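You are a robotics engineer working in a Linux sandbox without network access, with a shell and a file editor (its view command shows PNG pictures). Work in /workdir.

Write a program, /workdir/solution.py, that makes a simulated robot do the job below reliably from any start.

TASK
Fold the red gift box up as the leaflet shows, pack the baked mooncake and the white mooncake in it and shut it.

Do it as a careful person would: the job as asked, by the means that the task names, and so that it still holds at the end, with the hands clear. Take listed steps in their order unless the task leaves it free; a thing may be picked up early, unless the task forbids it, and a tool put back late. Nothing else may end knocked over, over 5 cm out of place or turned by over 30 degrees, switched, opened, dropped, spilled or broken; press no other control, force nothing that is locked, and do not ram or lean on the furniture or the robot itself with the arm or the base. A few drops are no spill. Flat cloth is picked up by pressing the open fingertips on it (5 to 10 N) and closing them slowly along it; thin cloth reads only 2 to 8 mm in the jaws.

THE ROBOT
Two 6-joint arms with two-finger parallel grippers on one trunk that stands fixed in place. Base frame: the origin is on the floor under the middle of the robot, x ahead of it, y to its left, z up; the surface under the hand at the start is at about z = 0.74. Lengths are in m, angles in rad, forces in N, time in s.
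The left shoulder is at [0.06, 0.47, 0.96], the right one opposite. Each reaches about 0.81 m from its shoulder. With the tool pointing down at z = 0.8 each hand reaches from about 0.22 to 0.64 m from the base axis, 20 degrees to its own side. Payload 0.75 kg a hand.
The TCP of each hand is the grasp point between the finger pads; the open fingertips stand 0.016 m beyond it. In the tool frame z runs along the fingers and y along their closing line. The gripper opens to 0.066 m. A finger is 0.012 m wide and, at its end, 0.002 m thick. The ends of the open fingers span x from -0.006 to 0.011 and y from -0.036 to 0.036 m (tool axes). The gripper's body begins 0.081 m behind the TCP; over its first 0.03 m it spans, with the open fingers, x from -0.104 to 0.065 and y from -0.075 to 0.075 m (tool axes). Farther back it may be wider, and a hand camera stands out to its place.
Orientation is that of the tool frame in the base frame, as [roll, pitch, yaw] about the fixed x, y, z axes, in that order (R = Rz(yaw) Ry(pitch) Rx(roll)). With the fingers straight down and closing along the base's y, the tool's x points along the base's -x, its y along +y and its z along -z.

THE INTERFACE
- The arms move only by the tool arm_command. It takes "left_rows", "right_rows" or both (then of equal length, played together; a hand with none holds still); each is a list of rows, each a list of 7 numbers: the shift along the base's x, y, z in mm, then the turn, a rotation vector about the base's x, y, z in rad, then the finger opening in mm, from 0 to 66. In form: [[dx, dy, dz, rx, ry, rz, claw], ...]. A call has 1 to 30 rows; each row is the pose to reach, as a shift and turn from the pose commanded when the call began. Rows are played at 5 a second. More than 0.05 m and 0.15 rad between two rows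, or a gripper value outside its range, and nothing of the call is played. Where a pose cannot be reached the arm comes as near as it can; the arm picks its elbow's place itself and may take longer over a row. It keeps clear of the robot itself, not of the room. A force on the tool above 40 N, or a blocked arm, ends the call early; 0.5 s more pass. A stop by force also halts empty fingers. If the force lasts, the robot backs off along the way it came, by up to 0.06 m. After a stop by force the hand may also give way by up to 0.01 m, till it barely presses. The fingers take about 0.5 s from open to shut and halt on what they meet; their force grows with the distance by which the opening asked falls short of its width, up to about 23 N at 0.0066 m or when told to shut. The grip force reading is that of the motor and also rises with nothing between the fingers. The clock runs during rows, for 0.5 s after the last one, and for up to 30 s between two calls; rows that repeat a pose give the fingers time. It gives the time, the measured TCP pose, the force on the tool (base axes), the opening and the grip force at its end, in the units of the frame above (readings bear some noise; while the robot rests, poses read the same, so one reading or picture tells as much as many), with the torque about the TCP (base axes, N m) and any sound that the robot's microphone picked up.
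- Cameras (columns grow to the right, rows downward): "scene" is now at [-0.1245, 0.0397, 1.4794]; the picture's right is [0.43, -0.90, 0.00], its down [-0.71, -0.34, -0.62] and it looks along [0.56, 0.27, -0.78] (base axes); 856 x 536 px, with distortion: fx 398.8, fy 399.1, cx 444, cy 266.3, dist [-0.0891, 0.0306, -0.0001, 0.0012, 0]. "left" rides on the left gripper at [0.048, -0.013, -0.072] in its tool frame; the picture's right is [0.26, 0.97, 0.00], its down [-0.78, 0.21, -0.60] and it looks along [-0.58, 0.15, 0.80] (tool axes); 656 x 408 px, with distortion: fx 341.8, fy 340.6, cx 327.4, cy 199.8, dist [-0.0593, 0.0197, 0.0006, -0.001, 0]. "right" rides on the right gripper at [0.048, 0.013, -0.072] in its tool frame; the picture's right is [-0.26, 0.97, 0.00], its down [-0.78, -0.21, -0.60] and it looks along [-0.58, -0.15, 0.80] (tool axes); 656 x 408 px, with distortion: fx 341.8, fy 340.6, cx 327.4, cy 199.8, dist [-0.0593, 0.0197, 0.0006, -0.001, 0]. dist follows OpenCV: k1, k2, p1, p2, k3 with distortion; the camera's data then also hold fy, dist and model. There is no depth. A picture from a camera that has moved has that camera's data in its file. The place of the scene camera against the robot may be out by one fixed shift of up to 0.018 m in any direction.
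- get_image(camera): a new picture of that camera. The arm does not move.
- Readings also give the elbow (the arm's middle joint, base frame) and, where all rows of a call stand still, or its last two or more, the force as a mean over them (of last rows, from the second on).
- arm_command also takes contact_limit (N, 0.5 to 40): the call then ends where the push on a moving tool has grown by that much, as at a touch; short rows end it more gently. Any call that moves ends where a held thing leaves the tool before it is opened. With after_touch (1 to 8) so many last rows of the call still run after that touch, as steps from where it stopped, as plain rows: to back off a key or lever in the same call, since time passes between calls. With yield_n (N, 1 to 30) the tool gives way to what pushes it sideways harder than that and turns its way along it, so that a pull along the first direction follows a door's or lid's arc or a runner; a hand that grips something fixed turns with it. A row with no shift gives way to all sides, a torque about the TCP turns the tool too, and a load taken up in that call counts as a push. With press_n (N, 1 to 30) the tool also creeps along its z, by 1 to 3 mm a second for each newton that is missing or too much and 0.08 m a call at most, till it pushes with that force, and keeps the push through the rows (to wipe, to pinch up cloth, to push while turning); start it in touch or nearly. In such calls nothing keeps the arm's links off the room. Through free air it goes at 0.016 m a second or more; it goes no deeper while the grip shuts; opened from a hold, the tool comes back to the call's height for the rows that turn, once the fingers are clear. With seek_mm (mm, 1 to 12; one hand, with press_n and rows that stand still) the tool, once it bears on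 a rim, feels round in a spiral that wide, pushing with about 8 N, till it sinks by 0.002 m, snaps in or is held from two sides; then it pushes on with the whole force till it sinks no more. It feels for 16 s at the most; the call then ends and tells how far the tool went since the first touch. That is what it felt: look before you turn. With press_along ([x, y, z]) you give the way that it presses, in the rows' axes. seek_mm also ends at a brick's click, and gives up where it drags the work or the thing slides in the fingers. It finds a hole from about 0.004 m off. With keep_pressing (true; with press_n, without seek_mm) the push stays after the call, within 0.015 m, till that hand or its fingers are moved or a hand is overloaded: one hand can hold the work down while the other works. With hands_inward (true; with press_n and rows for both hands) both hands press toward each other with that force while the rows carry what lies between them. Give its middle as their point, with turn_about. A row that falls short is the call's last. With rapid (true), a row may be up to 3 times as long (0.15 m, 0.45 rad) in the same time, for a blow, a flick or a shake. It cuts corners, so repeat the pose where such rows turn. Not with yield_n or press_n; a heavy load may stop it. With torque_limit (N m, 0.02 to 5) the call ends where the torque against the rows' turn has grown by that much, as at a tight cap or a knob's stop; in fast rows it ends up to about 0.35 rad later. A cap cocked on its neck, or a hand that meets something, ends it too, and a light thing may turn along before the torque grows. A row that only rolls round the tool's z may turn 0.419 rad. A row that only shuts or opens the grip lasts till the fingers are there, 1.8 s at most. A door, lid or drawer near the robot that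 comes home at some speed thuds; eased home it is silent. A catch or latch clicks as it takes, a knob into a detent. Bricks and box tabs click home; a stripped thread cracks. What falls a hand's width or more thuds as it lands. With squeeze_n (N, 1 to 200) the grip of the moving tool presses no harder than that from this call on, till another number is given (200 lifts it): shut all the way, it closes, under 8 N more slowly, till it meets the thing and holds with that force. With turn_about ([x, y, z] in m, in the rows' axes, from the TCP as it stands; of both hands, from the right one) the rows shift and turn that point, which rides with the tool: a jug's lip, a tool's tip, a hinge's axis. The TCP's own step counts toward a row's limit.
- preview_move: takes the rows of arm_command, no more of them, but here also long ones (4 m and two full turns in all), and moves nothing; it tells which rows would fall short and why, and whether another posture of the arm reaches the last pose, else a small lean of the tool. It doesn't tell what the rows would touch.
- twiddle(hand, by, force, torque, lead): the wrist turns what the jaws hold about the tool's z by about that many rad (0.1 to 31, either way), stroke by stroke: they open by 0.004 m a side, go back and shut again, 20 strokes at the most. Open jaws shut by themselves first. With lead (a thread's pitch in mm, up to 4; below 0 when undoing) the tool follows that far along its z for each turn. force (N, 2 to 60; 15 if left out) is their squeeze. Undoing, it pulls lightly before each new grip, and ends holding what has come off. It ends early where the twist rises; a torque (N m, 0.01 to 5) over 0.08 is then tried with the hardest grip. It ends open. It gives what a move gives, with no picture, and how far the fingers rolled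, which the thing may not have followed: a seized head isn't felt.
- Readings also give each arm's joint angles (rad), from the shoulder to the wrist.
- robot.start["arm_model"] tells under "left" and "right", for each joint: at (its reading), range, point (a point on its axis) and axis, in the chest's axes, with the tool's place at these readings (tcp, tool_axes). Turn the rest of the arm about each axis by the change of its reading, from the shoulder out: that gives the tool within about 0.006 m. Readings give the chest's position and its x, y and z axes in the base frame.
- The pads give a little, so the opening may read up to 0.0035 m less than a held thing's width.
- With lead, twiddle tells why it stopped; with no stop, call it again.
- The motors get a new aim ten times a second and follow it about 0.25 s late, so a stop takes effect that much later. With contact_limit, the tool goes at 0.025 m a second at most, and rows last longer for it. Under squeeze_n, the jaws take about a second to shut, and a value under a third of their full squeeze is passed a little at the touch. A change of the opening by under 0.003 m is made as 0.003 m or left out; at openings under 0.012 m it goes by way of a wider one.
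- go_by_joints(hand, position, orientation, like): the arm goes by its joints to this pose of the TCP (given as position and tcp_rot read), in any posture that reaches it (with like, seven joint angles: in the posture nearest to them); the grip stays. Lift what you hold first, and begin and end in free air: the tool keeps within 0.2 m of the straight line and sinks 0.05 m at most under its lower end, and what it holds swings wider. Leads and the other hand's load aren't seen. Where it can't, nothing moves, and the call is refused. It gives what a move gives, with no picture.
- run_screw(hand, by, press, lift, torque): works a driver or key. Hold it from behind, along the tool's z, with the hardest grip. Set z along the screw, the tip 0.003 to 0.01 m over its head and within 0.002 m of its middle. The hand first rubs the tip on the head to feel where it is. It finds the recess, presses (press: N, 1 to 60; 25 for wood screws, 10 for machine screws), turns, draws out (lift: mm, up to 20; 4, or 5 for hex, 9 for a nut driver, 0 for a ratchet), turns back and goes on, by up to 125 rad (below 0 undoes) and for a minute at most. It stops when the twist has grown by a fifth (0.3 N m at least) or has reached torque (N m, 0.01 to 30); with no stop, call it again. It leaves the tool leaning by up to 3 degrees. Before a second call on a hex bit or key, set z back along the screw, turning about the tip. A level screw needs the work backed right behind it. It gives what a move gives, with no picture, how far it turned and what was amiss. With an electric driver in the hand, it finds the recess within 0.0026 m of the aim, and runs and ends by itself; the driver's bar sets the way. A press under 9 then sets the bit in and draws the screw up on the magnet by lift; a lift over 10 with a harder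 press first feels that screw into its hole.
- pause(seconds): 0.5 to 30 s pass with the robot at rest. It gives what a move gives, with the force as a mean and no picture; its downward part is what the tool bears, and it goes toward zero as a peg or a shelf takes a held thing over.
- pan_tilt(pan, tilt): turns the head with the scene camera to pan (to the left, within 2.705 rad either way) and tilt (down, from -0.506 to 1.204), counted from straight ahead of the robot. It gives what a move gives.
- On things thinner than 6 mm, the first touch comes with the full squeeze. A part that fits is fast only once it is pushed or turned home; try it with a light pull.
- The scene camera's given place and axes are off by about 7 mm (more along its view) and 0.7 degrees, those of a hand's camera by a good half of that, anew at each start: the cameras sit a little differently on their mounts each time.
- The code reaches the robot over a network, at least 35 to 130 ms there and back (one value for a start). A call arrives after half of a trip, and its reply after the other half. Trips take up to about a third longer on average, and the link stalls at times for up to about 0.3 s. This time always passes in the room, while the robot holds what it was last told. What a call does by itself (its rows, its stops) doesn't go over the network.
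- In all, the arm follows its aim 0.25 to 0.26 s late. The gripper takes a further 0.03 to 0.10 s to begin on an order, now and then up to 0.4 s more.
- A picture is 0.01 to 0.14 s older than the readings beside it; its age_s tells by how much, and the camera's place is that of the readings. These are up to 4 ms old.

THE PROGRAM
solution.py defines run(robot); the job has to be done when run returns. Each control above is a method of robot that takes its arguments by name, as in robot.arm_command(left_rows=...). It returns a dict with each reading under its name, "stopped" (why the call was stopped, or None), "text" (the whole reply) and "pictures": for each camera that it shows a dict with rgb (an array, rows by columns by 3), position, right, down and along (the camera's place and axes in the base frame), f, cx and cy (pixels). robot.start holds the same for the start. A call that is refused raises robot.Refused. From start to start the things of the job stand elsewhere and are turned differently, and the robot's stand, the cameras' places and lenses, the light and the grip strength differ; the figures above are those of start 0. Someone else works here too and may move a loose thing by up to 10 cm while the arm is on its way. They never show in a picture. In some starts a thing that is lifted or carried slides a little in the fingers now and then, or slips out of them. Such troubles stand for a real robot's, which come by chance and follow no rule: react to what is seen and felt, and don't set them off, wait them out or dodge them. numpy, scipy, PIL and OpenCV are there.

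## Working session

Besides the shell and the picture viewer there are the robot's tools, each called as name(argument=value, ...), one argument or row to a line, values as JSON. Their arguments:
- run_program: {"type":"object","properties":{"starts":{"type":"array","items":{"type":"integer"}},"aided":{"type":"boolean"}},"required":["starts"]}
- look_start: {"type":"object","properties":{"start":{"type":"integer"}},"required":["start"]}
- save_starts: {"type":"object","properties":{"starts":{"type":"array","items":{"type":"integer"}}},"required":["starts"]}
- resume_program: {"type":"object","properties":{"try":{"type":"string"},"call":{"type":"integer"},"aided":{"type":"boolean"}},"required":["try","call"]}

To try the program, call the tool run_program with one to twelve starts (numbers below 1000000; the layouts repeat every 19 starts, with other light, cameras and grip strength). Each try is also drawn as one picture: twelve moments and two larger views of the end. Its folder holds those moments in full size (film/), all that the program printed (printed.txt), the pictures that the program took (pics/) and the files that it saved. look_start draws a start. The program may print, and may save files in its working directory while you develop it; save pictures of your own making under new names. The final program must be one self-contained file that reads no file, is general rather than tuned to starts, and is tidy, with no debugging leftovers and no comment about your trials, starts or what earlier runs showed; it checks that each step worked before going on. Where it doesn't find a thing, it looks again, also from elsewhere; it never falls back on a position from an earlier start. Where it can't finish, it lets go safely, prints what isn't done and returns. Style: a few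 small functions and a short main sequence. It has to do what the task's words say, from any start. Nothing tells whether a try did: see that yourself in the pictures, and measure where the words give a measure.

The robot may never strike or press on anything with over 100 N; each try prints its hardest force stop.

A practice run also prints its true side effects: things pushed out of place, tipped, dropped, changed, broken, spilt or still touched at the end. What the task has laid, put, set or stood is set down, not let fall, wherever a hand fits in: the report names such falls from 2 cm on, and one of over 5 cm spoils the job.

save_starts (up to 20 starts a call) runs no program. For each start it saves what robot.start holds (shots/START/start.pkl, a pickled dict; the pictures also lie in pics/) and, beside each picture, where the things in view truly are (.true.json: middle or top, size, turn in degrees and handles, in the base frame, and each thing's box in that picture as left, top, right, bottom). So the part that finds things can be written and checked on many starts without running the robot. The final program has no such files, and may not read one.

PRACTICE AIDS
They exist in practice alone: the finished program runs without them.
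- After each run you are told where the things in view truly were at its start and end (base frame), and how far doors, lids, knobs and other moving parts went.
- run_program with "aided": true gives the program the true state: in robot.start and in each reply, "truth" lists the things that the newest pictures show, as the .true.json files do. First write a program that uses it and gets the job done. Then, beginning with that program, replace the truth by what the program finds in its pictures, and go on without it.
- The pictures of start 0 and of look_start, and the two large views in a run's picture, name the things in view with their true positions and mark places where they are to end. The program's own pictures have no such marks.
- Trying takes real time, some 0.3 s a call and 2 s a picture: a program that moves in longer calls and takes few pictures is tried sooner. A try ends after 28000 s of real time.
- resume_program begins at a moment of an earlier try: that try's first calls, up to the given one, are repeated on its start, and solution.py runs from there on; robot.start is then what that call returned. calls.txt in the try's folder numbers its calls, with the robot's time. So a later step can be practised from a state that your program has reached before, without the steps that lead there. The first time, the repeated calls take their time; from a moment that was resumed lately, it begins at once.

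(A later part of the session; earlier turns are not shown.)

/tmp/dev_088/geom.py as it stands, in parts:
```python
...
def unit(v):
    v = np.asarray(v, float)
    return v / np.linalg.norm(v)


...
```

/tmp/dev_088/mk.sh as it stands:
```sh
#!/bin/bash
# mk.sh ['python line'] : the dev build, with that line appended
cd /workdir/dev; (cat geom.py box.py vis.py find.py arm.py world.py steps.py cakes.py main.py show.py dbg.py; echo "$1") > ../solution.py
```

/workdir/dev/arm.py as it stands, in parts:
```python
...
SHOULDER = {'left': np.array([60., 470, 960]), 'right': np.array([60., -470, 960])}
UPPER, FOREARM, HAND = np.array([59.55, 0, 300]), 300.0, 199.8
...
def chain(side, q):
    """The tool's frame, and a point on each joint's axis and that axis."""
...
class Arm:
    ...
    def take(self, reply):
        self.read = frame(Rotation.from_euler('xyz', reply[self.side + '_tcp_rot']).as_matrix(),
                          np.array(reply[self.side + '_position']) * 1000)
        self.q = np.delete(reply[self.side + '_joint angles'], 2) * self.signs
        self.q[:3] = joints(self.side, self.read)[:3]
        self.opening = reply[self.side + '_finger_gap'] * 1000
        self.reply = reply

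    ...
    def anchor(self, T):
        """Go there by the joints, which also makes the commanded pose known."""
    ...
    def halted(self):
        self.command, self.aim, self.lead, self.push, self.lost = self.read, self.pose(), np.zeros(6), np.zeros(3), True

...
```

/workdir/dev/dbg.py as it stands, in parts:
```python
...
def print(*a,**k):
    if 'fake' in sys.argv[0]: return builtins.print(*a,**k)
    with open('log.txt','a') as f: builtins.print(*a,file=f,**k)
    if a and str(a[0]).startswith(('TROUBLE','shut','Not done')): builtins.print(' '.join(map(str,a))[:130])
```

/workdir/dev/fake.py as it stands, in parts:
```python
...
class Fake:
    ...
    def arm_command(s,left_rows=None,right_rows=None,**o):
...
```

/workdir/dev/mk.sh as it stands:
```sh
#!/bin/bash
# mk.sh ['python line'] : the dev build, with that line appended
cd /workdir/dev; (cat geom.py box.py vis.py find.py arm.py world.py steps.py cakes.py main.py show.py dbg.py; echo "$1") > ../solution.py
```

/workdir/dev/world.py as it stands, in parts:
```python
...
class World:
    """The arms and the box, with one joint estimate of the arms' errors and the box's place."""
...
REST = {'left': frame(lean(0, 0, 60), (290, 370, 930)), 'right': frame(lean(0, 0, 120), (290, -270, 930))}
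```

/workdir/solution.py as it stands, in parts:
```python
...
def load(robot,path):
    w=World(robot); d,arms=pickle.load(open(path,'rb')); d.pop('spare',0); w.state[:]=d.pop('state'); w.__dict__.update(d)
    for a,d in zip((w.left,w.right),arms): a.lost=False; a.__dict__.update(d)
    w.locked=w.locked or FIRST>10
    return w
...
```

```bash
cd /workdir; cut -c1-500 runs/098_start2/log.txt | head -70
```

```text
start [ 288.   13. 1039.] [ 64.8  52.1   0.    9.8   0.1 119.2  64.2] None ['head pan, tilt: [0.106, 0.892]']
0 [ 304.  -11. 1047.] [ 62.   55.    0.    1.9   0.2 126.4  56.8] None ["right joints allow a turn about the tool's z of: [2.094, -3.84]", 'head pan, tilt: [0.106, 0.892]']
   STOP right stopped in row 3 (right hand): the arm was blocked; the commanded pose is now the measured [array([ 336.3,  318.8, 1062.2]), array([ 330. ,  -24.1, 1032.7])]
3 [ 330.  -24. 1033.] [ 58.7  56.9   0.    1.4   0.4 126.8  47.5] stopped in row 3 (right hand): the arm was blocked; the commanded pose is now the measured one ["right joints allow a turn about the tool's z of: [0.0, 0.0]", 'head pan, tilt: [0.106, 0.892]', 'stops so far: 1', 'stopped in row 3 (right hand): the arm was blocked; the commanded pose is now the measured one']
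   STOP right out of reach [array([ 336.3,  318.8, 1062.2]), array([ 330. ,  -24.1, 1032.7])]
6 [ 330.  -24. 1033.] [ 58.7  56.9   0.    1.4   0.4 126.8  47.5] None ['right hand out of reach, approached as far as the arm can: row 1 (row 1: joint 3, 5 at its end (1 is at the shoulder); short by 0.043 m and 0.052 rad)', "right joints allow a turn about the tool's z of: [0.0, 0.0]", 'head pan, tilt: [0.106, 0.892]', 'stops so far: 1']
   STOP right out of reach [array([ 336.3,  318.8, 1062.2]), array([ 330. ,  -24.1, 1032.7])]
9 [ 330.  -24. 1033.] [ 58.7  56.9   0.    1.5   0.4 126.8  47.5] None ['right hand out of reach, approached as far as the arm can: row 1 (row 1: joint 3, 5 at its end (1 is at the shoulder); short by 0.039 m and 0.052 rad)', "right joints allow a turn about the tool's z of: [0.0, 0.0]", 'head pan, tilt: [0.106, 0.892]', 'stops so far: 1']
   STOP right out of reach [array([ 336.3,  318.8, 1062.2]), array([ 330. ,  -24.1, 1032.7])]
12 [ 330.  -24. 1033.] [ 58.7  56.9   0.    1.5   0.4 126.8  47.5] None ['right hand out of reach, approached as far as the arm can: row 1 (row 1: joint 3, 5 at its end (1 is at the shoulder); short by 0.046 m and 0.052 rad)', "right joints allow a turn about the tool's z of: [0.0, 0.0]", 'head pan, tilt: [0.106, 0.892]', 'stops so far: 1']
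anchor [ 408.  -79. 1010.] [ 48.3  59.4   0.    1.4   0.2 126.9  25.4] None ['head pan, tilt: [0.106, 0.892]', 'stops so far: 1']
anchor [ 408.  -79. 1010.] [ 48.3  59.4   0.    1.4   0.2 126.9  25.4] None ['head pan, tilt: [0.106, 0.892]', 'stops so far: 1']
nolike [ 408.  -79. 1010.] [ 48.3  59.4   0.    1.5   0.2 126.9  25.4] None ['head pan, tilt: [0.106, 0.892]', 'stops so far: 1']
```

```bash
cd /workdir; cat > /tmp/extra.py <<'E'
def show(a,tag):
    print(tag,a.read[:3,3].round(),np.degrees(a.reply['right_joint angles']).round(1),a.reply['stopped'],[l for l in a.reply['text'].split('\n') if 'reach' in l])
def run(robot):
    w=World(robot); a=w.right
    show(a,'start')
    a.anchor(REST['right']); show(a,'anchor')
    for k in range(3):
        a.halted()
        out=unit(a.read[:3,3]-a.read[:3,2]*HAND-SHOULDER['right'])
        down=unit(-Z+out*out[2])
        a.take(robot.arm_command(right_rows=[[*(6*out+35*down),0,0,0,66]]*3)); show(a,k)
        if a.reply['right_joint angles'][3]>0.2: break
    a.anchor(REST['right']); show(a,'anchor')
    a.anchor(REST['right']); show(a,'anchor')
E
dev/mk.sh "$(cat /tmp/extra.py)"
```

```text
(no output)
```

run_program(
  starts=[2],
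  aided=true,
)

```text
start 2: the program ran to its end; ended at 10 s after 6 calls; force stops 0; side effects: none; picture: runs/099_start2/film.png
truly, at the start (base frame, m): red gift box middle [0.37, 0.33, 0.741], turned 56.0 degrees; baked mooncake middle [0.439, -0.107, 0.755], turned -16.0 degrees; red gift box inside top [0.369, 0.33, 0.743], turned 56.0 degrees; white mooncake middle [0.292, 0.063, 0.755], turned -56.0 degrees; red gift box back wall middle [0.306, 0.373, 0.741], turned to -0.0 degrees (shut 90.0, open 0.0); red gift box left side middle [0.31, 0.24, 0.741], turned to -0.0 degrees (shut 90.0, open 0.0); red gift box left back ear middle [0.247, 0.283, 0.741], turned to 0.0 degrees (shut 90.0, open 0.0); red gift box front wall middle [0.434, 0.286, 0.741], turned to -0.0 degrees (shut 90.0, open 0.0); red gift box left front ear middle [0.375, 0.197, 0.741], turned to -0.0 degrees (shut 90.0, open 0.0); red gift box lid middle [0.246, 0.413, 0.741], turned to -0.0 degrees (shut 90.0, open 0.0); red gift box wall top middle [0.458, 0.27, 0.741], turned to -0.0 degrees (shut 90.0, open 0.0); red gift box right side middle [0.43, 0.419, 0.741], turned to -0.0 degrees (shut 90.0, open 0.0); red gift box left lid wing middle [0.191, 0.335, 0.741], turned to 0.0 degrees (shut 90.0, open 0.0); red gift box right back ear middle [0.366, 0.461, 0.741], turned to 0.0 degrees (shut 90.0, open 0.0); red gift box inner wall middle [0.482, 0.255, 0.741], turned to -0.0 degrees (shut 90.0, open 0.0); red gift box right front ear middle [0.494, 0.375, 0.741], turned to -0.0 degrees (shut 90.0, open 0.0)
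truly, at the end (base frame, m): red gift box middle [0.37, 0.33, 0.741], turned 56.0 degrees; baked mooncake middle [0.439, -0.107, 0.755], turned -16.0 degrees; red gift box inside top [0.369, 0.33, 0.743], turned 56.0 degrees; white mooncake middle [0.292, 0.063, 0.755], turned -56.0 degrees; altar set leaflet middle [0.591, -0.13, 0.873], turned 90.0 degrees; red gift box back wall middle [0.306, 0.373, 0.741], turned to -0.0 degrees (shut 90.0, open 0.0); red gift box left side middle [0.31, 0.24, 0.741], turned to -0.0 degrees (shut 90.0, open 0.0); red gift box left back ear middle [0.247, 0.283, 0.741], turned to 0.0 degrees (shut 90.0, open 0.0); red gift box front wall middle [0.434, 0.286, 0.741], turned to -0.0 degrees (shut 90.0, open 0.0); red gift box left front ear middle [0.375, 0.197, 0.741], turned to -0.0 degrees (shut 90.0, open 0.0); red gift box lid middle [0.246, 0.413, 0.741], turned to -0.0 degrees (shut 90.0, open 0.0); red gift box wall top middle [0.458, 0.27, 0.741], turned to -0.0 degrees (shut 90.0, open 0.0); red gift box right side middle [0.43, 0.419, 0.741], turned to -0.0 degrees (shut 90.0, open 0.0); red gift box left lid wing middle [0.191, 0.335, 0.741], turned to 0.0 degrees (shut 90.0, open 0.0); red gift box right back ear middle [0.366, 0.461, 0.741], turned to 0.0 degrees (shut 90.0, open 0.0); red gift box inner wall middle [0.482, 0.255, 0.741], turned to -0.0 degrees (shut 90.0, open 0.0)
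truly, parts that move: red gift box back wall turns from 90 (shut) to 0 (open) degrees: -0 at the start, -0 to -0 on the way, -0 at the end; red gift box left side turns from 90 (shut) to 0 (open) degrees: -0 at the start, -0 to -0 on the way, -0 at the end; red gift box left back ear turns from 90 (shut) to 0 (open) degrees: 0 at the start, 0 to 0 on the way, 0 at the end; red gift box front wall turns from 90 (shut) to 0 (open) degrees: -0 at the start, -0 to -0 on the way, -0 at the end; red gift box left front ear turns from 90 (shut) to 0 (open) degrees: -0 at the start, -0 to -0 on the way, -0 at the end; red gift box lid turns from 90 (shut) to 0 (open) degrees: -0 at the start, -0 to -0 on the way, -0 at the end; red gift box wall top turns from 90 (shut) to 0 (open) degrees: -0 at the start, -0 to -0 on the way, -0 at the end; red gift box right side turns from 90 (shut) to 0 (open) degrees: -0 at the start, -0 to -0 on the way, -0 at the end
```

```bash
cd /workdir; cut -c1-500 runs/099_start2/log.txt | head -70
```

```text
start [ 288.   13. 1039.] [ 64.8  52.1   0.    9.8   0.1 119.2  64.2] None []
anchor [414. -82. 992.] [ 47.7  61.4   0.    1.2  -0.1 126.9  25.4] None []
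0 [414. -81. 990.] [ 47.7  61.5   0.    1.6  -0.1 126.6  25.4] stopped in row 3 (right hand): the arm was blocked; the commanded pose is now the measured one []
1 [421. -75. 965.] [ 47.7  59.5   0.   10.9  -0.1 120.   25.4] None ['right hand out of reach, approached as far as the arm can: row 1 (row 1: the arm is stretched; short by 0.011 m and 0.0 rad)']
2 [422. -73. 966.] [ 47.7  58.8   0.   12.   -0.1 118.7  25.4] None ['right hand out of reach, approached as far as the arm can: row 1 (row 1: the arm is stretched; short by 0.028 m and 0.0 rad)']
anchor [427. -87. 983.] [ 46.3  62.4   0.    1.2  -0.2 125.5  22.2] None []
anchor [427. -87. 982.] [ 46.3  62.4   0.    1.2  -0.2 125.5  22.2] None []
```

```bash
cd /workdir; head -24 runs/089_start2/printed.txt | cut -c1-200; sed -n 18,42p runs/089_start2/calls.txt | tr '\n' ';'; ls runs/*_start2 -d; ls runs/089_start2/*.py runs/089*/solution* 2>/dev/null
```

```text
== 0 get_bearings t=6 cpu 0 wall 5
search ['1.00 360 330 56', '0.85 305 365 -124']
cake True 0.98 0.45
cake False 0.90 0.45
survey [  1. 360. 330.   1.] {'baked': array([ 430.2, -114.5,  740. ]), 'white': array([280.7,  58.2, 740. ])}
mount left [ 3.  -0.5  2.7]
calib left [True, True, True, True, True] [-0.   0.2  0.7 -5.  -0.9  1.2] [-0.5  1.3  5.9] [363.  321.7] 54.7  box [370. 330. 741.] 56 t0
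mount right [-3.   1.6  2.9]
calib right [True, True, True] [-0.4 -0.4  0.1  0.4  2.  -1.9] [-2.9  0.1 -0.6] [366.9 325. ] 55.6  box [370. 330. 741.] 56 t0
front 196.0 0.32 0.08
== 1 lay_out t=56 cpu 7 wall 67
  plan cake (260, 0) | r cost 0.32 tilt 0 az -180 cam -10
cake True 0.95 0.00
   cake baked [12] [ 433.2 -122.8  740. ] seen [ 431.6 -109.5  740. ] true [ 439. -107.  755.]
  plan cake (0, 0) | r cost 0.36 tilt 0 az -180 cam 90
cake True 0.94 0.00
   cake baked [13] [ 431.6 -109.5  740. ] seen [ 430.6 -109.1  740. ] true [ 439. -107.  755.]
cake True 0.95 0.00
   close [14] [0.1 0.4 0. ]
   grip 52.0 3.0 height 12.0
   grip 52.0 2.7 true [ 393. -179.  764.]
cake True 0.95 0.00
   cake baked [16] [ 384. -180.  740.] seen [ 384.3 -181.6  740. ] true [ 393. -180.  755.]
  plan cake (20, 15) | r cost 0.44 tilt 15 az -70 cam 110
18 35.0 s get_image;19 39.6 s arm_command;20 42.6 s arm_command;21 42.6 s get_image;22 43.9 s arm_command;23 44.0 s get_image;24 46.9 s arm_command;25 47.0 s get_image;26 51.5 s arm_command;27 51.6 s get_image;28 54.6 s arm_command;29 54.7 s get_image;30 55.8 s pause;31 61.0 s arm_command;32 61.1 s get_image;33 68.7 s arm_command;34 72.4 s arm_command;35 72.4 s get_image;36 73.2 s arm_command;37 74.2 s arm_command;38 75.0 s arm_command;39 75.1 s get_image;40 76.6 s arm_command;41 78.2 s arm_command;42 79.8 s arm_command;runs/089_start2
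runs/095_start2
runs/096_start2
runs/097_start2
runs/098_start2
runs/099_start2
runs/089_start1/solution.py
runs/089_start10/solution.py
runs/089_start11/solution.py
runs/089_start12/solution.py
runs/089_start2/solution.py
runs/089_start2/solution.py
runs/089_start3/solution.py
runs/089_start4/solution.py
runs/089_start5/solution.py
runs/089_start6/solution.py
runs/089_start7/solution.py
runs/089_start8/solution.py
runs/089_start9/solution.py
```

```bash
cd /workdir; diff <(sed -n '/^def strain/,/^def lean/p;/^REST/p;/^def run/,/^import pickle/p' runs/089_start2/solution.py) <(sed -n '/^def strain/,/^def lean/p;/^REST/p;/^def run/,/^import pickle/p' runs/095_start2/solution.py) | head -120; python3 - <<'E'
import json,glob
for f in sorted(glob.glob('/workdir/runs/089_start2/pics/*right.json'))[:7]:
    j=json.load(open(f)); print(f[-14:],{k:j[k] for k in j if k in('position','along')})
E
```

```text
43a44
>         self.other = None                  # the other arm
44a46
>         self.lost = True                   # whether the pose that the robot was last told is in doubt
59d60
<         self.clicks += str(reply.get('heard')).count('click')
81,82c82
<         self.aim, self.lead, self.push = T, np.zeros(6), np.zeros(3)
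<         self.command = chain(self.side, q - give(self.side, q, self.push))[0]
---
>         command = chain(self.side, q - give(self.side, q, np.zeros(3)))[0]
84,85c84,86
<             hand=self.side, position=(self.command[:3, 3] / 1000).tolist(), like=np.insert(q * self.signs, 2, 0).tolist(),
<             orientation=Rotation.from_matrix(self.command[:3, :3]).as_euler('xyz').tolist()))
---
>             hand=self.side, position=(command[:3, 3] / 1000).tolist(), like=np.insert(q * self.signs, 2, 0).tolist(),
>             orientation=Rotation.from_matrix(command[:3, :3]).as_euler('xyz').tolist()))
>         self.command, self.aim, self.lead, self.push, self.lost = command, T, np.zeros(6), np.zeros(3), False
113c114,127
<         self.command, self.aim, self.lead, self.push = self.read, self.pose(), np.zeros(6), np.zeros(3)
---
>         self.command, self.aim, self.lead, self.push, self.lost = self.read, self.pose(), np.zeros(6), np.zeros(3), True
> 
>     def play(self, steps, beside=None, **options):
>         """One call with these steps, and those beside them for the other arm; gives why it stopped short, if it did."""
>         rows = {arm.side + '_rows': arm.rows(own) for arm, own in ((self, steps), (self.other, beside)) if own}
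>         reply = self.robot.arm_command(**rows, **options)
>         why = reply['stopped'] or 'out of reach' * ('out of reach' in reply['text'])
>         if why: print('   STOP',self.side,why[:90],[np.array(reply[s+'_position'])*1000 for s in ('left','right')])  #D
>         self.clicks += str(reply.get('heard')).count('click')
>         for arm in (self, self.other):
>             arm.take(reply)
>             if why:
>                 arm.halted()
>         return why
116c130
<         steps = self.steps(path, pace)
---
>         steps, held = self.steps(path, pace), (self.other.aim, None, self.other.push)
118,123c132,134
<             self.take(self.robot.arm_command(**{self.side + '_rows': self.rows(steps[:26])}, **options))
<             why = self.reply['stopped'] or 'out of reach' * ('out of reach' in self.reply['text'])
<             if why:
<                 self.halted()
<                 if 'left the tool' not in why or self.laden:
<                     raise Trouble(f'the {self.side} arm stopped short: {why}')
---
>             why = self.play(steps[:26], **options)
>             if why and ('left the tool' not in why or self.laden or self.other.play(self.other.steps([held], 8))):
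>                 raise Trouble(f'the {self.side} arm stopped short: {why}')
141a153,159
>     def arrive(self):
>         """In free air: make the commanded pose known again, if a stop has changed it."""
>         if apart(self.aim, self.pose())[0] > 7 or self.lost: print('   arrive',self.side,(self.pose()-self.aim)[:3,3],self.trim,self.lost)  #D
>         if self.lost or apart(self.aim, self.pose())[0] > 12:
>             with suppress(self.robot.Refused):
>                 self.anchor(self.aim)
> 
189a208,213
> 
> import builtins,sys
> def print(*a,**k):
>     if 'fake' in sys.argv[0]: return builtins.print(*a,**k)
>     with open('log.txt','a') as f: builtins.print(*a,file=f,**k)
>     if a and str(a[0]).startswith(('TROUBLE','shut','Not done')): builtins.print(' '.join(map(str,a))[:130])
000_right.json {'position': [0.2407, 0.026, 1.1114], 'along': [0.5708, -0.1622, -0.8049]}
027_right.json {'position': [0.2583, -0.0078, 0.9554], 'along': [0.2711, 0.8764, -0.3981]}
029_right.json {'position': [0.2747, 0.0096, 0.9507], 'along': [0.2789, 0.8837, -0.3761]}
032_right.json {'position': [0.1349, 0.1282, 0.9872], 'along': [0.7036, 0.505, -0.4999]}
034_right.json {'position': [0.4623, -0.0195, 1.07], 'along': [-0.2667, 0.7823, -0.5628]}
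037_right.json {'position': [0.2721, -0.2443, 1.0108], 'along': [0.1787, 0.5854, -0.7908]}
041_right.json {'position': [0.5028, -0.1439, 0.9135], 'along': [-0.51, 0.2739, -0.8154]}
```

```bash
cd /workdir; cat > /tmp/extra.py <<'E'
def show(a,tag):
    print(tag,a.read[:3,3].round(),np.degrees(a.reply['right_joint angles']).round(1),a.reply['stopped'],[l for l in a.reply['text'].split('\n') if 'reach' in l])
def run(robot):
    w=World(robot); a=w.right
    show(a,'start')
    for k in range(3):
        _,points,axes=chain('right',a.q)
        a.take(robot.arm_command(right_rows=[[0,0,0,*(axes[1]*0.07*i),66] for i in range(1,6)],turn_about=list((points[4]-a.read[:3,3])/1000))); show(a,k)
        if a.reply['right_joint angles'][3]>0.3: break
    a.anchor(REST['right']); show(a,'anchor')
    a.anchor(REST['right']); show(a,'anchor')
E
dev/mk.sh "$(cat /tmp/extra.py)"
```

```text
(no output)
```

run_program(
  starts=[2],
  aided=true,
)

```text
start 2: the program ran to its end; ended at 5 s after 3 calls; force stops 0; side effects: none; picture: runs/100_start2/film.png
truly, at the start (base frame, m): red gift box middle [0.37, 0.33, 0.741], turned 56.0 degrees; baked mooncake middle [0.439, -0.107, 0.755], turned -16.0 degrees; red gift box inside top [0.369, 0.33, 0.743], turned 56.0 degrees; white mooncake middle [0.292, 0.063, 0.755], turned -56.0 degrees; red gift box back wall middle [0.306, 0.373, 0.741], turned to -0.0 degrees (shut 90.0, open 0.0); red gift box left side middle [0.31, 0.24, 0.741], turned to -0.0 degrees (shut 90.0, open 0.0); red gift box left back ear middle [0.247, 0.283, 0.741], turned to 0.0 degrees (shut 90.0, open 0.0); red gift box front wall middle [0.434, 0.286, 0.741], turned to -0.0 degrees (shut 90.0, open 0.0); red gift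 box left front ear middle [0.375, 0.197, 0.741], turned to -0.0 degrees (shut 90.0, open 0.0); red gift box lid middle [0.246, 0.413, 0.741], turned to -0.0 degrees (shut 90.0, open 0.0); red gift box wall top middle [0.458, 0.27, 0.741], turned to -0.0 degrees (shut 90.0, open 0.0); red gift box right side middle [0.43, 0.419, 0.741], turned to -0.0 degrees (shut 90.0, open 0.0); red gift box left lid wing middle [0.191, 0.335, 0.741], turned to 0.0 degrees (shut 90.0, open 0.0); red gift box right back ear middle [0.366, 0.461, 0.741], turned to 0.0 degrees (shut 90.0, open 0.0); red gift box inner wall middle [0.482, 0.255, 0.741], turned to -0.0 degrees (shut 90.0, open 0.0); red gift box right front ear middle [0.494, 0.375, 0.741], turned to -0.0 degrees (shut 90.0, open 0.0)
truly, at the end (base frame, m): red gift box middle [0.37, 0.33, 0.741], turned 56.0 degrees; baked mooncake middle [0.439, -0.107, 0.755], turned -16.0 degrees; red gift box inside top [0.369, 0.33, 0.743], turned 56.0 degrees; white mooncake middle [0.292, 0.063, 0.755], turned -56.0 degrees; red gift box back wall middle [0.306, 0.373, 0.741], turned to -0.0 degrees (shut 90.0, open 0.0); red gift box left side middle [0.31, 0.24, 0.741], turned to -0.0 degrees (shut 90.0, open 0.0); red gift box left back ear middle [0.247, 0.283, 0.741], turned to 0.0 degrees (shut 90.0, open 0.0); red gift box front wall middle [0.434, 0.286, 0.741], turned to -0.0 degrees (shut 90.0, open 0.0); red gift box left front ear middle [0.375, 0.197, 0.741], turned to -0.0 degrees (shut 90.0, open 0.0); red gift box lid middle [0.246, 0.413, 0.741], turned to -0.0 degrees (shut 90.0, open 0.0); red gift box wall top middle [0.458, 0.27, 0.741], turned to -0.0 degrees (shut 90.0, open 0.0); red gift box right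 side middle [0.43, 0.419, 0.741], turned to -0.0 degrees (shut 90.0, open 0.0); red gift box left lid wing middle [0.191, 0.335, 0.741], turned to 0.0 degrees (shut 90.0, open 0.0); red gift box right back ear middle [0.366, 0.461, 0.741], turned to 0.0 degrees (shut 90.0, open 0.0); altar set leaflet middle [0.591, -0.13, 0.873], turned 90.0 degrees; red gift box inner wall middle [0.482, 0.255, 0.741], turned to -0.0 degrees (shut 90.0, open 0.0)
truly, parts that move: red gift box back wall turns from 90 (shut) to 0 (open) degrees: -0 at the start, -0 to -0 on the way, -0 at the end; red gift box left side turns from 90 (shut) to 0 (open) degrees: -0 at the start, -0 to -0 on the way, -0 at the end; red gift box left back ear turns from 90 (shut) to 0 (open) degrees: 0 at the start, 0 to 0 on the way, 0 at the end; red gift box front wall turns from 90 (shut) to 0 (open) degrees: -0 at the start, -0 to -0 on the way, -0 at the end; red gift box left front ear turns from 90 (shut) to 0 (open) degrees: -0 at the start, -0 to -0 on the way, -0 at the end; red gift box lid turns from 90 (shut) to 0 (open) degrees: -0 at the start, -0 to -0 on the way, -0 at the end; red gift box wall top turns from 90 (shut) to 0 (open) degrees: -0 at the start, -0 to -0 on the way, -0 at the end; red gift box right side turns from 90 (shut) to 0 (open) degrees: -0 at the start, -0 to -0 on the way, -0 at the end
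```

```bash
cd /workdir; cut -c1-500 runs/100_start2/log.txt | head -70
```

```text
start [ 288.   13. 1039.] [ 64.8  52.1   0.    9.8   0.1 119.2  64.2] None []
0 [ 270.  -24. 1036.] [ 64.8  47.4   0.   20.9   0.1 125.2  64.3] None ['right hand out of reach, approached as far as the arm can: row 4 (row 4: joint 5 at its end (1 is at the shoulder); short by 0.013 m and 0.07 rad)']
anchor [ 290. -267.  930.] [ 41.4  -3.9   0.  120.4  -0.1  63.6  11.7] None []
anchor [ 290. -267.  930.] [ 41.4  -3.9   0.  120.5  -0.1  63.6  11.6] None []
```

```bash
cd /workdir; for s in 17 11 15; do echo "-- $s"; awk '/^== 1 /,/^== 2 /' runs/095_start$s/log.txt | grep -E "shove|STOP|turn plan|drag" | cut -c1-210; done; echo; grep -h "   shove" runs/095_start{3,6,7,13,14,18,19,35}/log.txt | cut -c1-170
```

```text
-- 17
  turn plan 18 [ 35.  -30.5] [array([-66., 215.,   0.]), -57, np.float64(-35.0)]
   drag [ 35. -30.] to [450. 218.] miss [4. 2.] yaw 156 156 l touch -0.6 lag [ 2.  -3.2] dz 0.4 F [-8.  6. 12.] reach 462
  turn plan -5 [0. 0.] [array([-66., 215.,   0.]), -57, np.float64(-35.0)]
  plan shove | r cost 0.53 tilt 18 az -130 cam 111
   shove [-66. 215.] -35 to [428. 243.] miss [10. 14.] yaw 121 123 r touch -0.9 lag [-12.7   6.5] dz 0.5 F [-1. -9.  6.] reach 577
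  turn plan 39 [-87.2 -66.3] [array([  77., -138.,    0.]), 121, np.float64(-20.0)]
   drag [-87. -66.] to [351. 190.] miss [10.  4.] yaw 123 122 l touch -0.6 lag [-4.1 -4.8] dz -0.3 F [ 5. -0.  6.] reach 402
  turn plan -28 [0. 0.] [array([  77., -138.,    0.]), 121, np.float64(-20.0)]
  plan shove | l cost 0.30 tilt 3 az 162 cam 42
   STOP left stopped in row 5 (left hand): the force on the tool passed its limit at 45 N (the readings [array([424.1, 347.2, 757.3]), array([ 288.5, -271.9,  930.8])]
  turn plan -32 [0. 0.] [array([  77., -138.,    0.]), 121, np.float64(-20.0)]
  plan shove | l cost 0.30 tilt 3 az 162 cam 42
   STOP left stopped in row 5 (left hand): the force on the tool passed its limit at 46 N (the readings [array([421.1, 348.5, 757.2]), array([ 289.4, -271.7,  932.1])]
  turn plan 2 [0. 0.] [array([  77., -138.,    0.]), 121, np.float64(-20.0)]
  plan shove | l cost 0.30 tilt 3 az 162 cam 42
   STOP left stopped in row 5 (left hand): the force on the tool passed its limit at 44 N (the readings [array([421. , 347.6, 757.4]), array([ 290.5, -270.9,  934.2])]
  turn plan 15 [0. 0.] [array([  77., -138.,    0.]), 121, np.float64(-20.0)]
  plan shove | l cost 0.30 tilt 3 az 162 cam 42
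   STOP left stopped in row 5 (left hand): the force on the tool passed its limit at 44 N (the readings [array([422.2, 348.3, 757.2]), array([ 291.5, -270.4,  934.9])]
  turn plan 137 [0. 0.] [array([  77., -138.,    0.]), 121, np.float64(-20.0)]
  plan shove | l cost 0.30 tilt 3 az 162 cam 42
   STOP left stopped in row 5 (left hand): the force on the tool passed its limit at 43 N (the readings [array([423.2, 347.1, 757.1]), array([ 292.4, -269.8,  936.4])]
  turn plan 131 [0. 0.] [array([  77., -138.,    0.]), 121, np.float64(-20.0)]
  plan shove | l cost 0.40 tilt 9 az -18 cam 42
   shove [  77. -138.] -20 to [377. 154.] miss [-5. -7.] yaw 102 103 l touch -0.6 lag [ 0.4 -8.6] dz -0.3 F [-9.  6.  8.] reach 481
  turn plan 239 [-11.2  50.2] [array([  77., -138.,    0.]), 121, np.float64(-20.0)]
   drag [-11.  50.] to [360. 197.] miss [ 1. -3.] yaw 103 103 l touch -0.7 lag [0.2 3.6] dz 0.2 F [ 3. -7.  2.] reach 387
  turn plan -21 [0. 0.] [array([  77., -138.,    0.]), 121, np.float64(-20.0)]
  plan shove | l cost 0.28 tilt 3 az 160 cam 40
   shove [  77. -138.] -20 to [363. 150.] miss [-14.  -7.] yaw 83 81 l touch -0.4 lag [ -5.4 -20.3] dz -0.2 F [-8. 10.  7.] reach 512
  turn plan 142 [ 11.  123.3] [array([  77., -138.,    0.]), 121, np.float64(-35.0)]
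   drag [ 11. 123.] to [360. 267.] miss [ -1. -14.] yaw 81 85 l touch -0.6 lag [1.  2.9] dz 0.5 F [ 3. -5.  3.] reach 361
  turn plan 208 [ 0.9 14.3] [array([  77., -138.,    0.]), 121, np.float64(-35.0)]
   drag [ 1. 14.] to [360. 267.] miss [ 1. -1.] yaw 85 86 l touch -0.3 lag [2.1 3.9] dz 0.3 F [ 4. -5.  3.] reach 386
  turn plan 183 [0. 0.] [array([  77., -138.,    0.]), 121, np.float64(-35.0)]
  plan shove | l cost 0.37 tilt 3 az 165 cam 45
   shove [  77. -138.] -35 to [334. 198.] miss [-22.   3.] yaw 51 51 l touch -0.6 lag [ -7.5 -15.3] dz 0.0 F [-4.  8.  3.] reach 520
  turn plan 194 [75.3 80.7] [array([  77., -138.,    0.]), 121, np.float64(-35.0)]
   drag [75. 81.] to [387. 281.] miss [-4. -8.] yaw 51 57 l touch -0.3 lag [4.5 8.2] dz 0.1 F [-7. -1. 11.] reach 406
  turn plan 152 [-31.6   8. ] [array([  77., -138.,    0.]), 121, np.float64(-20.0)]
   drag [-32.   8.] to [351. 281.] miss [6. 0.] yaw 57 56 l touch -0.5 lag [-1.7 -0.6] dz 0.3 F [ 6. -2.  2.] reach 375
  turn plan 74 [0. 0.] [array([  77., -138.,    0.]), 121, np.float64(-20.0)]
  plan shove | l cost 0.19 tilt 18 az -157 cam 39
   shove [  77. -138.] -20 to [328. 251.] miss [-6.  2.] yaw 36 34 l touch -0.4 lag [ -9.7 -12.9] dz 0.3 F [6. 1. 3.] reach 497
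  turn plan 142 [38.3 13.6] [array([  77., -138.,    0.]), 121, np.float64(-20.0)]
   drag [38. 14.] to [360. 267.] miss [-1. -5.] yaw 34 36 l touch -0.4 lag [7.2 4.9] dz -0.1 F [-9.  2. 15.] reach 388
  turn plan 184 [0. 0.] [array([  77., -138.,    0.]), 121, np.float64(-20.0)]
  plan shove | l cost 0.31 tilt 9 az 150 cam -90
   shove [  77. -138.] -20 to [322. 244.] miss [-3.  5.] yaw 16 17 l touch -0.7 lag [-0.7 -2.5] dz -0.1 F [ 2. -3. -2.] reach 503
  turn plan 271 [ 32.8 -65.4] [array([  77., -138.,    0.]), 121, np.float64(-16.562541006637495)]
   drag [ 33. -65.] to [351. 183.] miss [2. 2.] yaw 17 16 l touch -0.8 lag [-0.2 -6.3] dz 0.3 F [-6.  9. 14.] reach 433
  turn plan 119 [0. 0.] [array([  77., -138.,    0.]), 121, np.float64(-16.430385301075447)]
  plan shove | l cost 0.45 tilt 15 az 137 cam -103
   shove [  77. -138.] -16 to [319. 181.] miss [-3.  3.] yaw 0 -0 l touch -0.5 lag [-6.1 -5.4] dz -0.3 F [ 7. -4. -0.] reach 542
   drag [  90. -169.] to [405.  15.] miss [3. 2.] yaw -0 4 l touch -0.5 lag [-1.1 -3.2] dz -0.3 F [-6. 11. 10.] reach 569
-- 11
  turn plan 30 [ -64.1 -184.1] [array([  77., -138.,    0.]), 121, np.float64(-35.0)]
   drag [ -64. -184.] to [315.  64.] miss [10.  6.] yaw 144 142 l touch -0.6 lag [-9.3 -7.4] dz -0.3 F [-1.  7.  9.] reach 478
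  turn plan -52 [0. 0.] [array([  77., -138.,    0.]), 121, np.float64(-20.0)]
  plan shove | l cost 0.33 tilt 9 az -40 cam -101
   shove [  77. -138.] -20 to [352.  38.] miss [-0. -6.] yaw 122 124 l touch -0.7 lag [2.7 0. ] dz -0.5 F [-6.  5.  4.] reach 467
  turn plan 36 [ -1. 102.] [array([  77., -138.,    0.]), 121, np.float64(-20.0)]
   drag [ -1. 102.] to [351. 134.] miss [ -4. -13.] yaw 124 128 l touch -0.2 lag [2.8 4.2] dz 0.4 F [ 2. -4.  3.] reach 438
  turn plan -37 [0. 0.] [array([  77., -138.,    0.]), 121, np.float64(-20.0)]
  plan shove | l cost 0.30 tilt 3 az 151 cam -89
   STOP left stopped in row 5 (left hand): the force on the tool passed its limit at 40 N (the readings [array([403.5, 285.3, 756.5]), array([ 294.9, -267.1,  936. ])]
  turn plan -46 [0. 0.] [array([  77., -138.,    0.]), 121, np.float64(-20.0)]
  plan shove | l cost 0.31 tilt 3 az 151 cam 31
   STOP left stopped in row 7 (left hand): the force on the tool passed its limit at 40 N (the readings [array([404.2, 278.9, 756.5]), array([ 295.8, -266.5,  937.1])]
  turn plan 11 [0. 0.] [array([  77., -138.,    0.]), 121, np.float64(-20.0)]
  plan shove | l cost 0.25 tilt 3 az 106 cam 31
   STOP left stopped in row 7 (left hand): the force on the tool passed its limit at 40 N (the readings [array([409.9, 274.4, 757. ]), array([ 296.8, -265.6,  938.6])]
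  turn plan 53 [0. 0.] [array([  77., -138.,    0.]), 121, np.float64(-20.0)]
  plan shove | l cost 0.27 tilt 3 az 151 cam -89
   shove [  77. -138.] -20 to [367.  81.] miss [-3. -7.] yaw 107 107 l touch -0.9 lag [-1.5 -9.2] dz 0.1 F [-8.  8.  9.] reach 493
  turn plan 84 [ -4.7 113.3] [array([  77., -138.,    0.]), 121, np.float64(-20.0)]
   drag [ -5. 113.] to [359. 187.] miss [ -1. -13.] yaw 107 112 l touch -0.3 lag [2.9 3.6] dz 0.2 F [ 4. -6.  2.] reach 406
  turn plan 40 [0. 0.] [array([  77., -138.,    0.]), 121, np.float64(-20.0)]
  plan shove | l cost 0.26 tilt 3 az 158 cam 38
   shove [  77. -138.] -20 to [367. 133.] miss [-7. -5.] yaw 92 92 l touch -0.8 lag [-3.2 -9.5] dz -0.3 F [-6.  6.  6.] reach 504
  turn plan 125 [ 7.9 86.5] [array([  77., -138.,    0.]), 121, np.float64(-20.0)]
   drag [ 8. 87.] to [368. 215.] miss [ -1. -13.] yaw 92 96 l touch -0.6 lag [3.2 3.8] dz -0.0 F [ 3. -5.  2.] reach 398
  turn plan 12 [0. 0.] [array([  77., -138.,    0.]), 121, np.float64(-20.0)]
  plan shove | l cost 0.31 tilt 3 az 160 cam 40
   shove [  77. -138.] -20 to [364. 162.] miss [-15.  -2.] yaw 76 75 l touch -0.9 lag [ -5.8 -12. ] dz 0.1 F [-5.  5.  3.] reach 524
  turn plan 50 [ 19.4 125.7] [array([  77., -138.,    0.]), 121, np.float64(-35.0)]
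   drag [ 19. 126.] to [368. 285.] miss [ -0. -13.] yaw 75 80 l touch -0.5 lag [2.3 5.6] dz -0.0 F [ 3. -6.  4.] reach 387
  turn plan -11 [0. 0.] [array([  77., -138.,    0.]), 121, np.float64(-20.0)]
  plan shove | l cost 0.27 tilt 3 az 165 cam 45
   shove [  77. -138.] -20 to [353. 233.] miss [-13.  -1.] yaw 60 60 l touch -0.8 lag [ -5.1 -13.2] dz 0.2 F [-5.  7.  6.] reach 507
  turn plan 64 [ 9.8 38.9] [array([  77., -138.,    0.]), 121, np.float64(-20.0)]
   drag [10. 39.] to [350. 271.] miss [-1. -7.] yaw 60 62 l touch -0.5 lag [3. 6.] dz 0.1 F [ 2. -6.  3.] reach 380
  turn plan -7 [0. 0.] [array([  77., -138.,    0.]), 121, np.float64(-20.0)]
  plan shove | l cost 0.25 tilt 5 az 158 cam -82
   shove [  77. -138.] -20 to [323. 231.] miss [-6.  3.] yaw 42 43 l touch -0.7 lag [-2.1 -0.1] dz 0.2 F [-1.  1.  3.] reach 502
  turn plan 141 [42.7 50.7] [array([  77., -138.,    0.]), 121, np.float64(-20.0)]
   drag [43. 51.] to [359. 285.] miss [ 0. -3.] yaw 43 47 l touch -0.5 lag [6.2 9.3] dz -0.1 F [-5. -5. 14.] reach 379
  turn plan 19 [0. 0.] [array([  77., -138.,    0.]), 121, np.float64(-20.0)]
  plan shove | l cost 0.27 tilt 7 az 156 cam -85
   shove [  77. -138.] -20 to [326. 257.] miss [-5.  3.] yaw 27 27 l touch -0.6 lag [-3.7 -6.9] dz -0.1 F [ 7. -1.  0.] reach 497
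  turn plan 338 [29.6 25. ] [array([  77., -138.,    0.]), 121, np.float64(-20.0)]
   drag [30. 25.] to [350. 285.] miss [-1. -2.] yaw 27 28 l touch -0.6 lag [5.4 6.2] dz -0.2 F [-6. -1.  9.] reach 368
  turn plan 236 [0. 0.] [array([  77., -138.,    0.]), 121, np.float64(-20.0)]
  plan shove | l cost 0.27 tilt 7 az 149 cam 29
   shove [  77. -138.] -20 to [310. 270.] miss [-4.  5.] yaw 8 9 l touch -0.8 lag [-5.7 -5.2] dz 0.2 F [ 6. -2.  0.] reach 476
  turn plan 121 [  35.6 -130.1] [array([  77., -138.,    0.]), 121, np.float64(-8.661964217676552)]
   drag [  36. -130.] to [341. 145.] miss [2. 1.] yaw 9 9 l touch -0.6 lag [-4.5 -7.2] dz -0.1 F [-3.  8. 13.] reach 453
  turn plan 30 [0. 0.] [array([  77., -138.,    0.]), 121, np.float64(-9.130284492399248)]
  plan shove | l cost 0.52 tilt 18 az 132 cam -109
   shove [  77. -138.] -9 to [324. 145.] miss [-3.  1.] yaw 0 1 l touch -0.3 lag [-4.3 -3.9] dz -0.0 F [ 5. -5.  0.] reach 572
   drag [ 74. -71.] to [395.  75.] miss [-1. -1.] yaw 1 3 l touch -0.8 lag [ 3.6 -0.3] dz 0.2 F [-8.  7. 13.] reach 515
-- 15
  turn plan 162 [-39.3  49.1] [array([ 66., 215.,   0.]), -57, np.float64(20.0)]
   drag [-39.  49.] to [378. 218.] miss [  5. -10.] yaw -74 -79 l touch -1.2 lag [0.3 3.2] dz 0.7 F [ 4. -6.  4.] reach 403
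  turn plan 265 [-5.1 23.6] [array([ 66., 215.,   0.]), -57, np.float64(20.0)]
   drag [-5. 24.] to [378. 232.] miss [-1. -2.] yaw -79 -85 l touch -1.4 lag [1.9 2.4] dz 0.7 F [ 4. -5.  3.] reach 395
  turn plan 239 [144.6  44.4] [array([ -77., -138.,    0.]), 121, np.float64(20.0)]
   drag [145.  44.] to [522. 274.] miss [-17. -11.] yaw -85 -97 l touch -1.2 lag [11.3 13.9] dz -0.3 F [-11.  -1.  13.] reach 500
  turn plan 314 [ 8.1 10.9] [array([ -77., -138.,    0.]), 121, np.float64(20.0)]
   drag [ 8. 11.] to [513. 274.] miss [-2. -8.] yaw -97 -98 l touch -1.3 lag [8.8 9.4] dz -0.1 F [-11.   2.  15.] reach 488
  turn plan 333 [ 2.5 21.5] [array([ -77., -138.,    0.]), 121, np.float64(20.0)]
   drag [ 2. 22.] to [513. 288.] miss [ -3. -11.] yaw -98 -100 l touch -1.3 lag [ 5.6 12.7] dz 0.2 F [ 2. -6.  5.] reach 483
  turn plan 376 [0. 0.] [array([ -77., -138.,    0.]), 121, np.float64(20.0)]
  plan shove | l cost 0.51 tilt 3 az 168 cam 48
   shove [ -77. -138.] 20 to [510. 236.] miss [  3. -17.] yaw -80 -83 l touch -1.4 lag [ -7.  -20.6] dz 0.4 F [-2. 17. 17.] reach 346
  turn plan 243 [18.4 55.3] [array([ -77., -138.,    0.]), 121, np.float64(20.0)]
   drag [18. 55.] to [531. 274.] miss [ -9. -23.] yaw -83 -93 l touch -1.1 lag [6.5 8.1] dz 0.1 F [ 1. -4.  5.] reach 480
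  turn plan 245 [ 0.  37.3] [array([ -77., -138.,    0.]), 121, np.float64(20.0)]
   drag [ 0. 37.] to [522. 288.] miss [-5. -7.] yaw -93 -101 l touch -1.5 lag [ 5.1 14.6] dz 0.4 F [ 3. -7.  6.] reach 491
  turn plan 415 [-12.6   7.2] [array([ -77., -138.,    0.]), 121, np.float64(35.0)]
   drag [-13.   7.] to [504. 288.] miss [ 1. -1.] yaw -101 -102 l touch -1.5 lag [-1.3  0.8] dz 0.6 F [ 7. -4.  5.] reach 475
  turn plan 384 [0. 0.] [array([ -77., -138.,    0.]), 121, np.float64(35.0)]
  plan shove | l cost 0.53 tilt 3 az 170 cam 50
   STOP left stopped in row 26 (left hand): the force on the tool passed its limit at 40 N (the reading [array([358.7, 266.7, 756.8]), array([ 292.7, -274.2,  932.4])]
  turn plan 274 [14.5 60.5] [array([ -77., -138.,    0.]), 121, np.float64(20.0)]
   drag [15. 61.] to [531. 274.] miss [ -3. -18.] yaw -81 -94 l touch -1.0 lag [ 6.9 12.3] dz -0.2 F [ 3. -8.  5.] reach 479
  turn plan 280 [-5.5 32.2] [array([ -77., -138.,    0.]), 121, np.float64(20.0)]
   drag [-6. 32.] to [522. 288.] miss [-1. -8.] yaw -94 -101 l touch -1.4 lag [2.4 9.2] dz 0.3 F [ 4. -6.  4.] reach 463
  turn plan 407 [-16.7   8.1] [array([ -77., -138.,    0.]), 121, np.float64(35.0)]
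   drag [-17.   8.] to [504. 288.] miss [ 1. -0.] yaw -101 -101 l touch -1.5 lag [-0.3  0.7] dz 0.5 F [ 8. -3.  2.] reach 475
  turn plan 354 [0. 0.] [array([ -77., -138.,    0.]), 121, np.float64(35.0)]
  plan shove | l cost 0.54 tilt 3 az 170 cam 50
   shove [ -77. -138.] 35 to [514. 215.] miss [  9. -26.] yaw -66 -74 l touch -1.7 lag [ -6.9 -21.3] dz 0.4 F [-7. 19. 17.] reach 374
  turn plan 208 [-145.1   28.6] [array([ 66., 215.,   0.]), -57, np.float64(20.0)]
   drag [-145.   29.] to [378. 218.] miss [14. -3.] yaw -74 -80 l touch -0.6 lag [-2.9 -1.2] dz 1.1 F [ 5. -4. -1.] reach 400
  turn plan 266 [-23.3  30.8] [array([ 66., 215.,   0.]), -57, np.float64(20.0)]
   drag [-23.  31.] to [369. 246.] miss [ 4. -6.] yaw -80 -81 l touch -1.2 lag [0.9 3.6] dz 0.4 F [ 5. -6.  3.] reach 379
  turn plan 245 [0. 0.] [array([ 66., 215.,   0.]), -57, np.float64(20.0)]
  plan shove | l cost 0.55 tilt 19 az 153 cam 34
   shove [ 66. 215.] 20 to [366. 258.] miss [-6. -0.] yaw -61 -63 l touch 0.5 lag [0.8 4.5] dz -1.6 F [ 6. -4. -1.] reach 549
  turn plan 62 [ 18.1 -82.3] [array([ 66., 215.,   0.]), -57, np.float64(20.0)]
   drag [ 18. -82.] to [378. 176.] miss [3. 2.] yaw -63 -62 l touch -1.3 lag [-3.1 -9.5] dz -0.2 F [-3.  8. 13.] reach 442
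  turn plan -34 [0. 0.] [array([ 66., 215.,   0.]), -57, np.float64(20.0)]
  plan shove | l cost 0.57 tilt 20 az 154 cam 36
   shove [ 66. 215.] 20 to [369. 194.] miss [3. 1.] yaw -42 -41 l touch -1.5 lag [0.4 3.9] dz -0.3 F [ 6. -3. -2.] reach 526
  turn plan -32 [ 33. -89.] [array([ 66., 215.,   0.]), -57, np.float64(41.06869227072455)]
   drag [ 33. -89.] to [405. 106.] miss [3. 1.] yaw -41 -39 l touch -1.4 lag [-3.5 -8.5] dz -0.1 F [-6. 10. 14.] reach 499
  turn plan -105 [0. 0.] [array([ 66., 215.,   0.]), -57, np.float64(39.00160124736587)]
  plan shove | l cost 0.54 tilt 19 az 156 cam 37
   shove [ 66. 215.] 39 to [373. 120.] miss [ -3. -11.] yaw 0 -1 l touch -0.4 lag [0.3 0.5] dz -0.7 F [ 7. -2. -3.] reach 404
   drag [ 35. -58.] to [405.  50.] miss [ 1. -1.] yaw -1 -2 l touch -1.1 lag [-0.2 -7.8] dz -0.2 F [-6.  7. 12.] reach 438

   shove [ 66. 215.] 20 to [320. 292.] miss [-12.  -1.] yaw -81 -81 l touch -0.3 lag [4.4 7.1] dz -0.4 F [ 7. -6.  0.] reach 525
   shove [ 66. 215.] 20 to [319. 273.] miss [  2. -22.] yaw -63 -58 l touch -0.7 lag [2.8 8.5] dz -0.2 F [ 6. -5. -1.] reach 506
   shove [ 66. 215.] 20 to [328. 190.] miss [-0.  5.] yaw -42 -42 l touch -0.9 lag [0.5 2.6] dz -0.1 F [ 7. -4. -0.] reach 491
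   shove [ 66. 215.] 37 to [348. 118.] miss [ -4. -15.] yaw 0 -2 l touch 0.4 lag [-0.1  0.2] dz -1.4 F [ 4. -1. -2.] reach 381
   shove [  77. -138.] -20 to [380. 225.] miss [-13.  -4.] yaw 59 59 l touch -1.1 lag [ -7.1 -16.8] dz 0.1 F [-7.  8.  7.] reach 535
   shove [  77. -138.] -35 to [323. 218.] miss [-8.  5.] yaw 26 27 l touch -0.6 lag [-2.7 -6.4] dz -0.4 F [ 7. -3. -0.] reach 519
   shove [  77. -138.] -20 to [317. 254.] miss [-4.  3.] yaw 10 11 l touch -0.6 lag [-3.8 -4.2] dz -0.2 F [ 5. -2. -1.] reach 491
   shove [  77. -138.] -12 to [333. 163.] miss [-1.  1.] yaw -0 1 l touch -0.5 lag [-5.3 -4.2] dz -0.2 F [ 8. -6.  0.] reach 563
   shove [ -77. -138.] 20 to [531. 240.] miss [-8. 14.] yaw -71 -67 l touch -1.6 lag [-0.3 -3.4] dz -0.0 F [-4.  5.  5.] reach 371
   shove [ 66. 215.] 20 to [431. 218.] miss [3. 4.] yaw -48 -48 l touch -1.1 lag [0.8 4.4] dz 0.6 F [ 7. -3.  0.] reach 593
   shove [ 66. 215.] 20 to [404. 148.] miss [0. 1.] yaw -27 -26 l touch -0.5 lag [0.7 1.9] dz -0.6 F [ 6. -3. -1.] reach 525
   shove [ 66. 215.] 26 to [382. 124.] miss [ -2. -11.] yaw -0 -1 l touch -1.0 lag [-1.   0.5] dz 0.0 F [ 6. -2. -1.] reach 412
   shove [  77. -138.] -35 to [375. 211.] miss [-18.   8.] yaw 45 48 l touch -1.0 lag [ -9.7 -16.6] dz -0.1 F [-5.  7.  3.] reach 552
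   shove [  77. -138.] -20 to [373. 242.] miss [-6.  2.] yaw 31 32 l touch -1.4 lag [-4.9 -9.4] dz 0.1 F [ 4.  1. -1.] reach 542
   shove [  77. -138.] -20 to [370. 256.] miss [-3.  3.] yaw 14 16 l touch -1.1 lag [-5.1 -6.1] dz -0.1 F [ 8. -3. -1.] reach 530
   shove [  77. -138.] -16 to [367. 175.] miss [-2.  2.] yaw 0 1 l touch -1.1 lag [-7. -4.] dz -0.3 F [ 6. -4. -0.] reach 576
   shove [ -77. -138.] 20 to [532. 228.] miss [ 6. -1.] yaw -66 -69 l touch -1.2 lag [-0.1 -1.1] dz 0.0 F [-4.  4.  4.] reach 385
   shove [ 66. 215.] 20 to [331. 234.] miss [ 0. -2.] yaw -53 -53 l touch 1.0 lag [3.1 2.4] dz -2.1 F [ 8. -4. -1.] reach 509
   shove [ 66. 215.] 20 to [338. 174.] miss [ 1. -0.] yaw -30 -30 l touch -1.6 lag [0.4 3.7] dz 0.3 F [ 5. -2.  0.] reach 468
   shove [ 66. 215.] 28 to [340. 129.] miss [ -5. -10.] yaw -0 -2 l touch -1.7 lag [-1.4 -0.4] dz 0.5 F [ 6. -1. -1.] reach 370
   shove [-66. 215.] -8 to [435.  23.] miss [ 3. -3.] yaw 0 -1 l touch -1.2 lag [16.9 10. ] dz -0.3 F [-14.   1.  15.] reach 383
   shove [ 66. 215.] 20 to [383. 241.] miss [ 0. -1.] yaw -53 -53 l touch -0.7 lag [1.1 4.6] dz 0.2 F [ 7. -3.  0.] reach 555
   shove [ 66. 215.] 20 to [386. 163.] miss [-4. -2.] yaw -31 -31 l touch 1.3 lag [1.  1.2] dz -1.9 F [ 7. -3. -2.] reach 517
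   shove [ 66. 215.] 30 to [371. 127.] miss [ -4. -13.] yaw 0 -2 l touch -0.9 lag [-1.3  1.2] dz 0.5 F [ 6. -1. -0.] reach 400
   shove [-66. 215.] -20 to [387. 249.] miss [5. 3.] yaw 121 125 r touch -0.3 lag [-6.5  0.1] dz 2.4 F [-1. -8.  5.] reach 569
   shove [-66. 215.] -20 to [426. 260.] miss [4. 3.] yaw 104 108 r touch -0.3 lag [-5.6  0.6] dz 2.8 F [ -2. -11.   6.] reach 627
   shove [-66. 215.] -20 to [529. 276.] miss [11.  4.] yaw 88 89 l touch -2.0 lag [1.3 4.1] dz 0.6 F [ 3. -7.  0.] reach 361
   shove [  77. -138.] -20 to [359. 216.] miss [-11.  -7.] yaw 65 66 l touch -1.2 lag [ -6.5 -15.2] dz -0.2 F [-4.  6.  4.] reach 512
   shove [  77. -138.] -50 to [286. 194.] miss [-17.   8.] yaw 19 22 l touch -1.2 lag [-5.6 -6.5] dz -0.4 F [ 5. -3. -1.] reach 512
   shove [  77. -138.] -20 to [274. 176.] miss [-6.  3.] yaw 3 4 l touch -1.8 lag [-8.  -5.5] dz -0.1 F [ 6. -4.  0.] reach 520
   shove [ 66. 215.] 12 to [415.  89.] miss [-3. -6.] yaw -0 -1 l touch -0.3 lag [-1.  -1.1] dz -0.1 F [ 7. -2. -0.] reach 454
```

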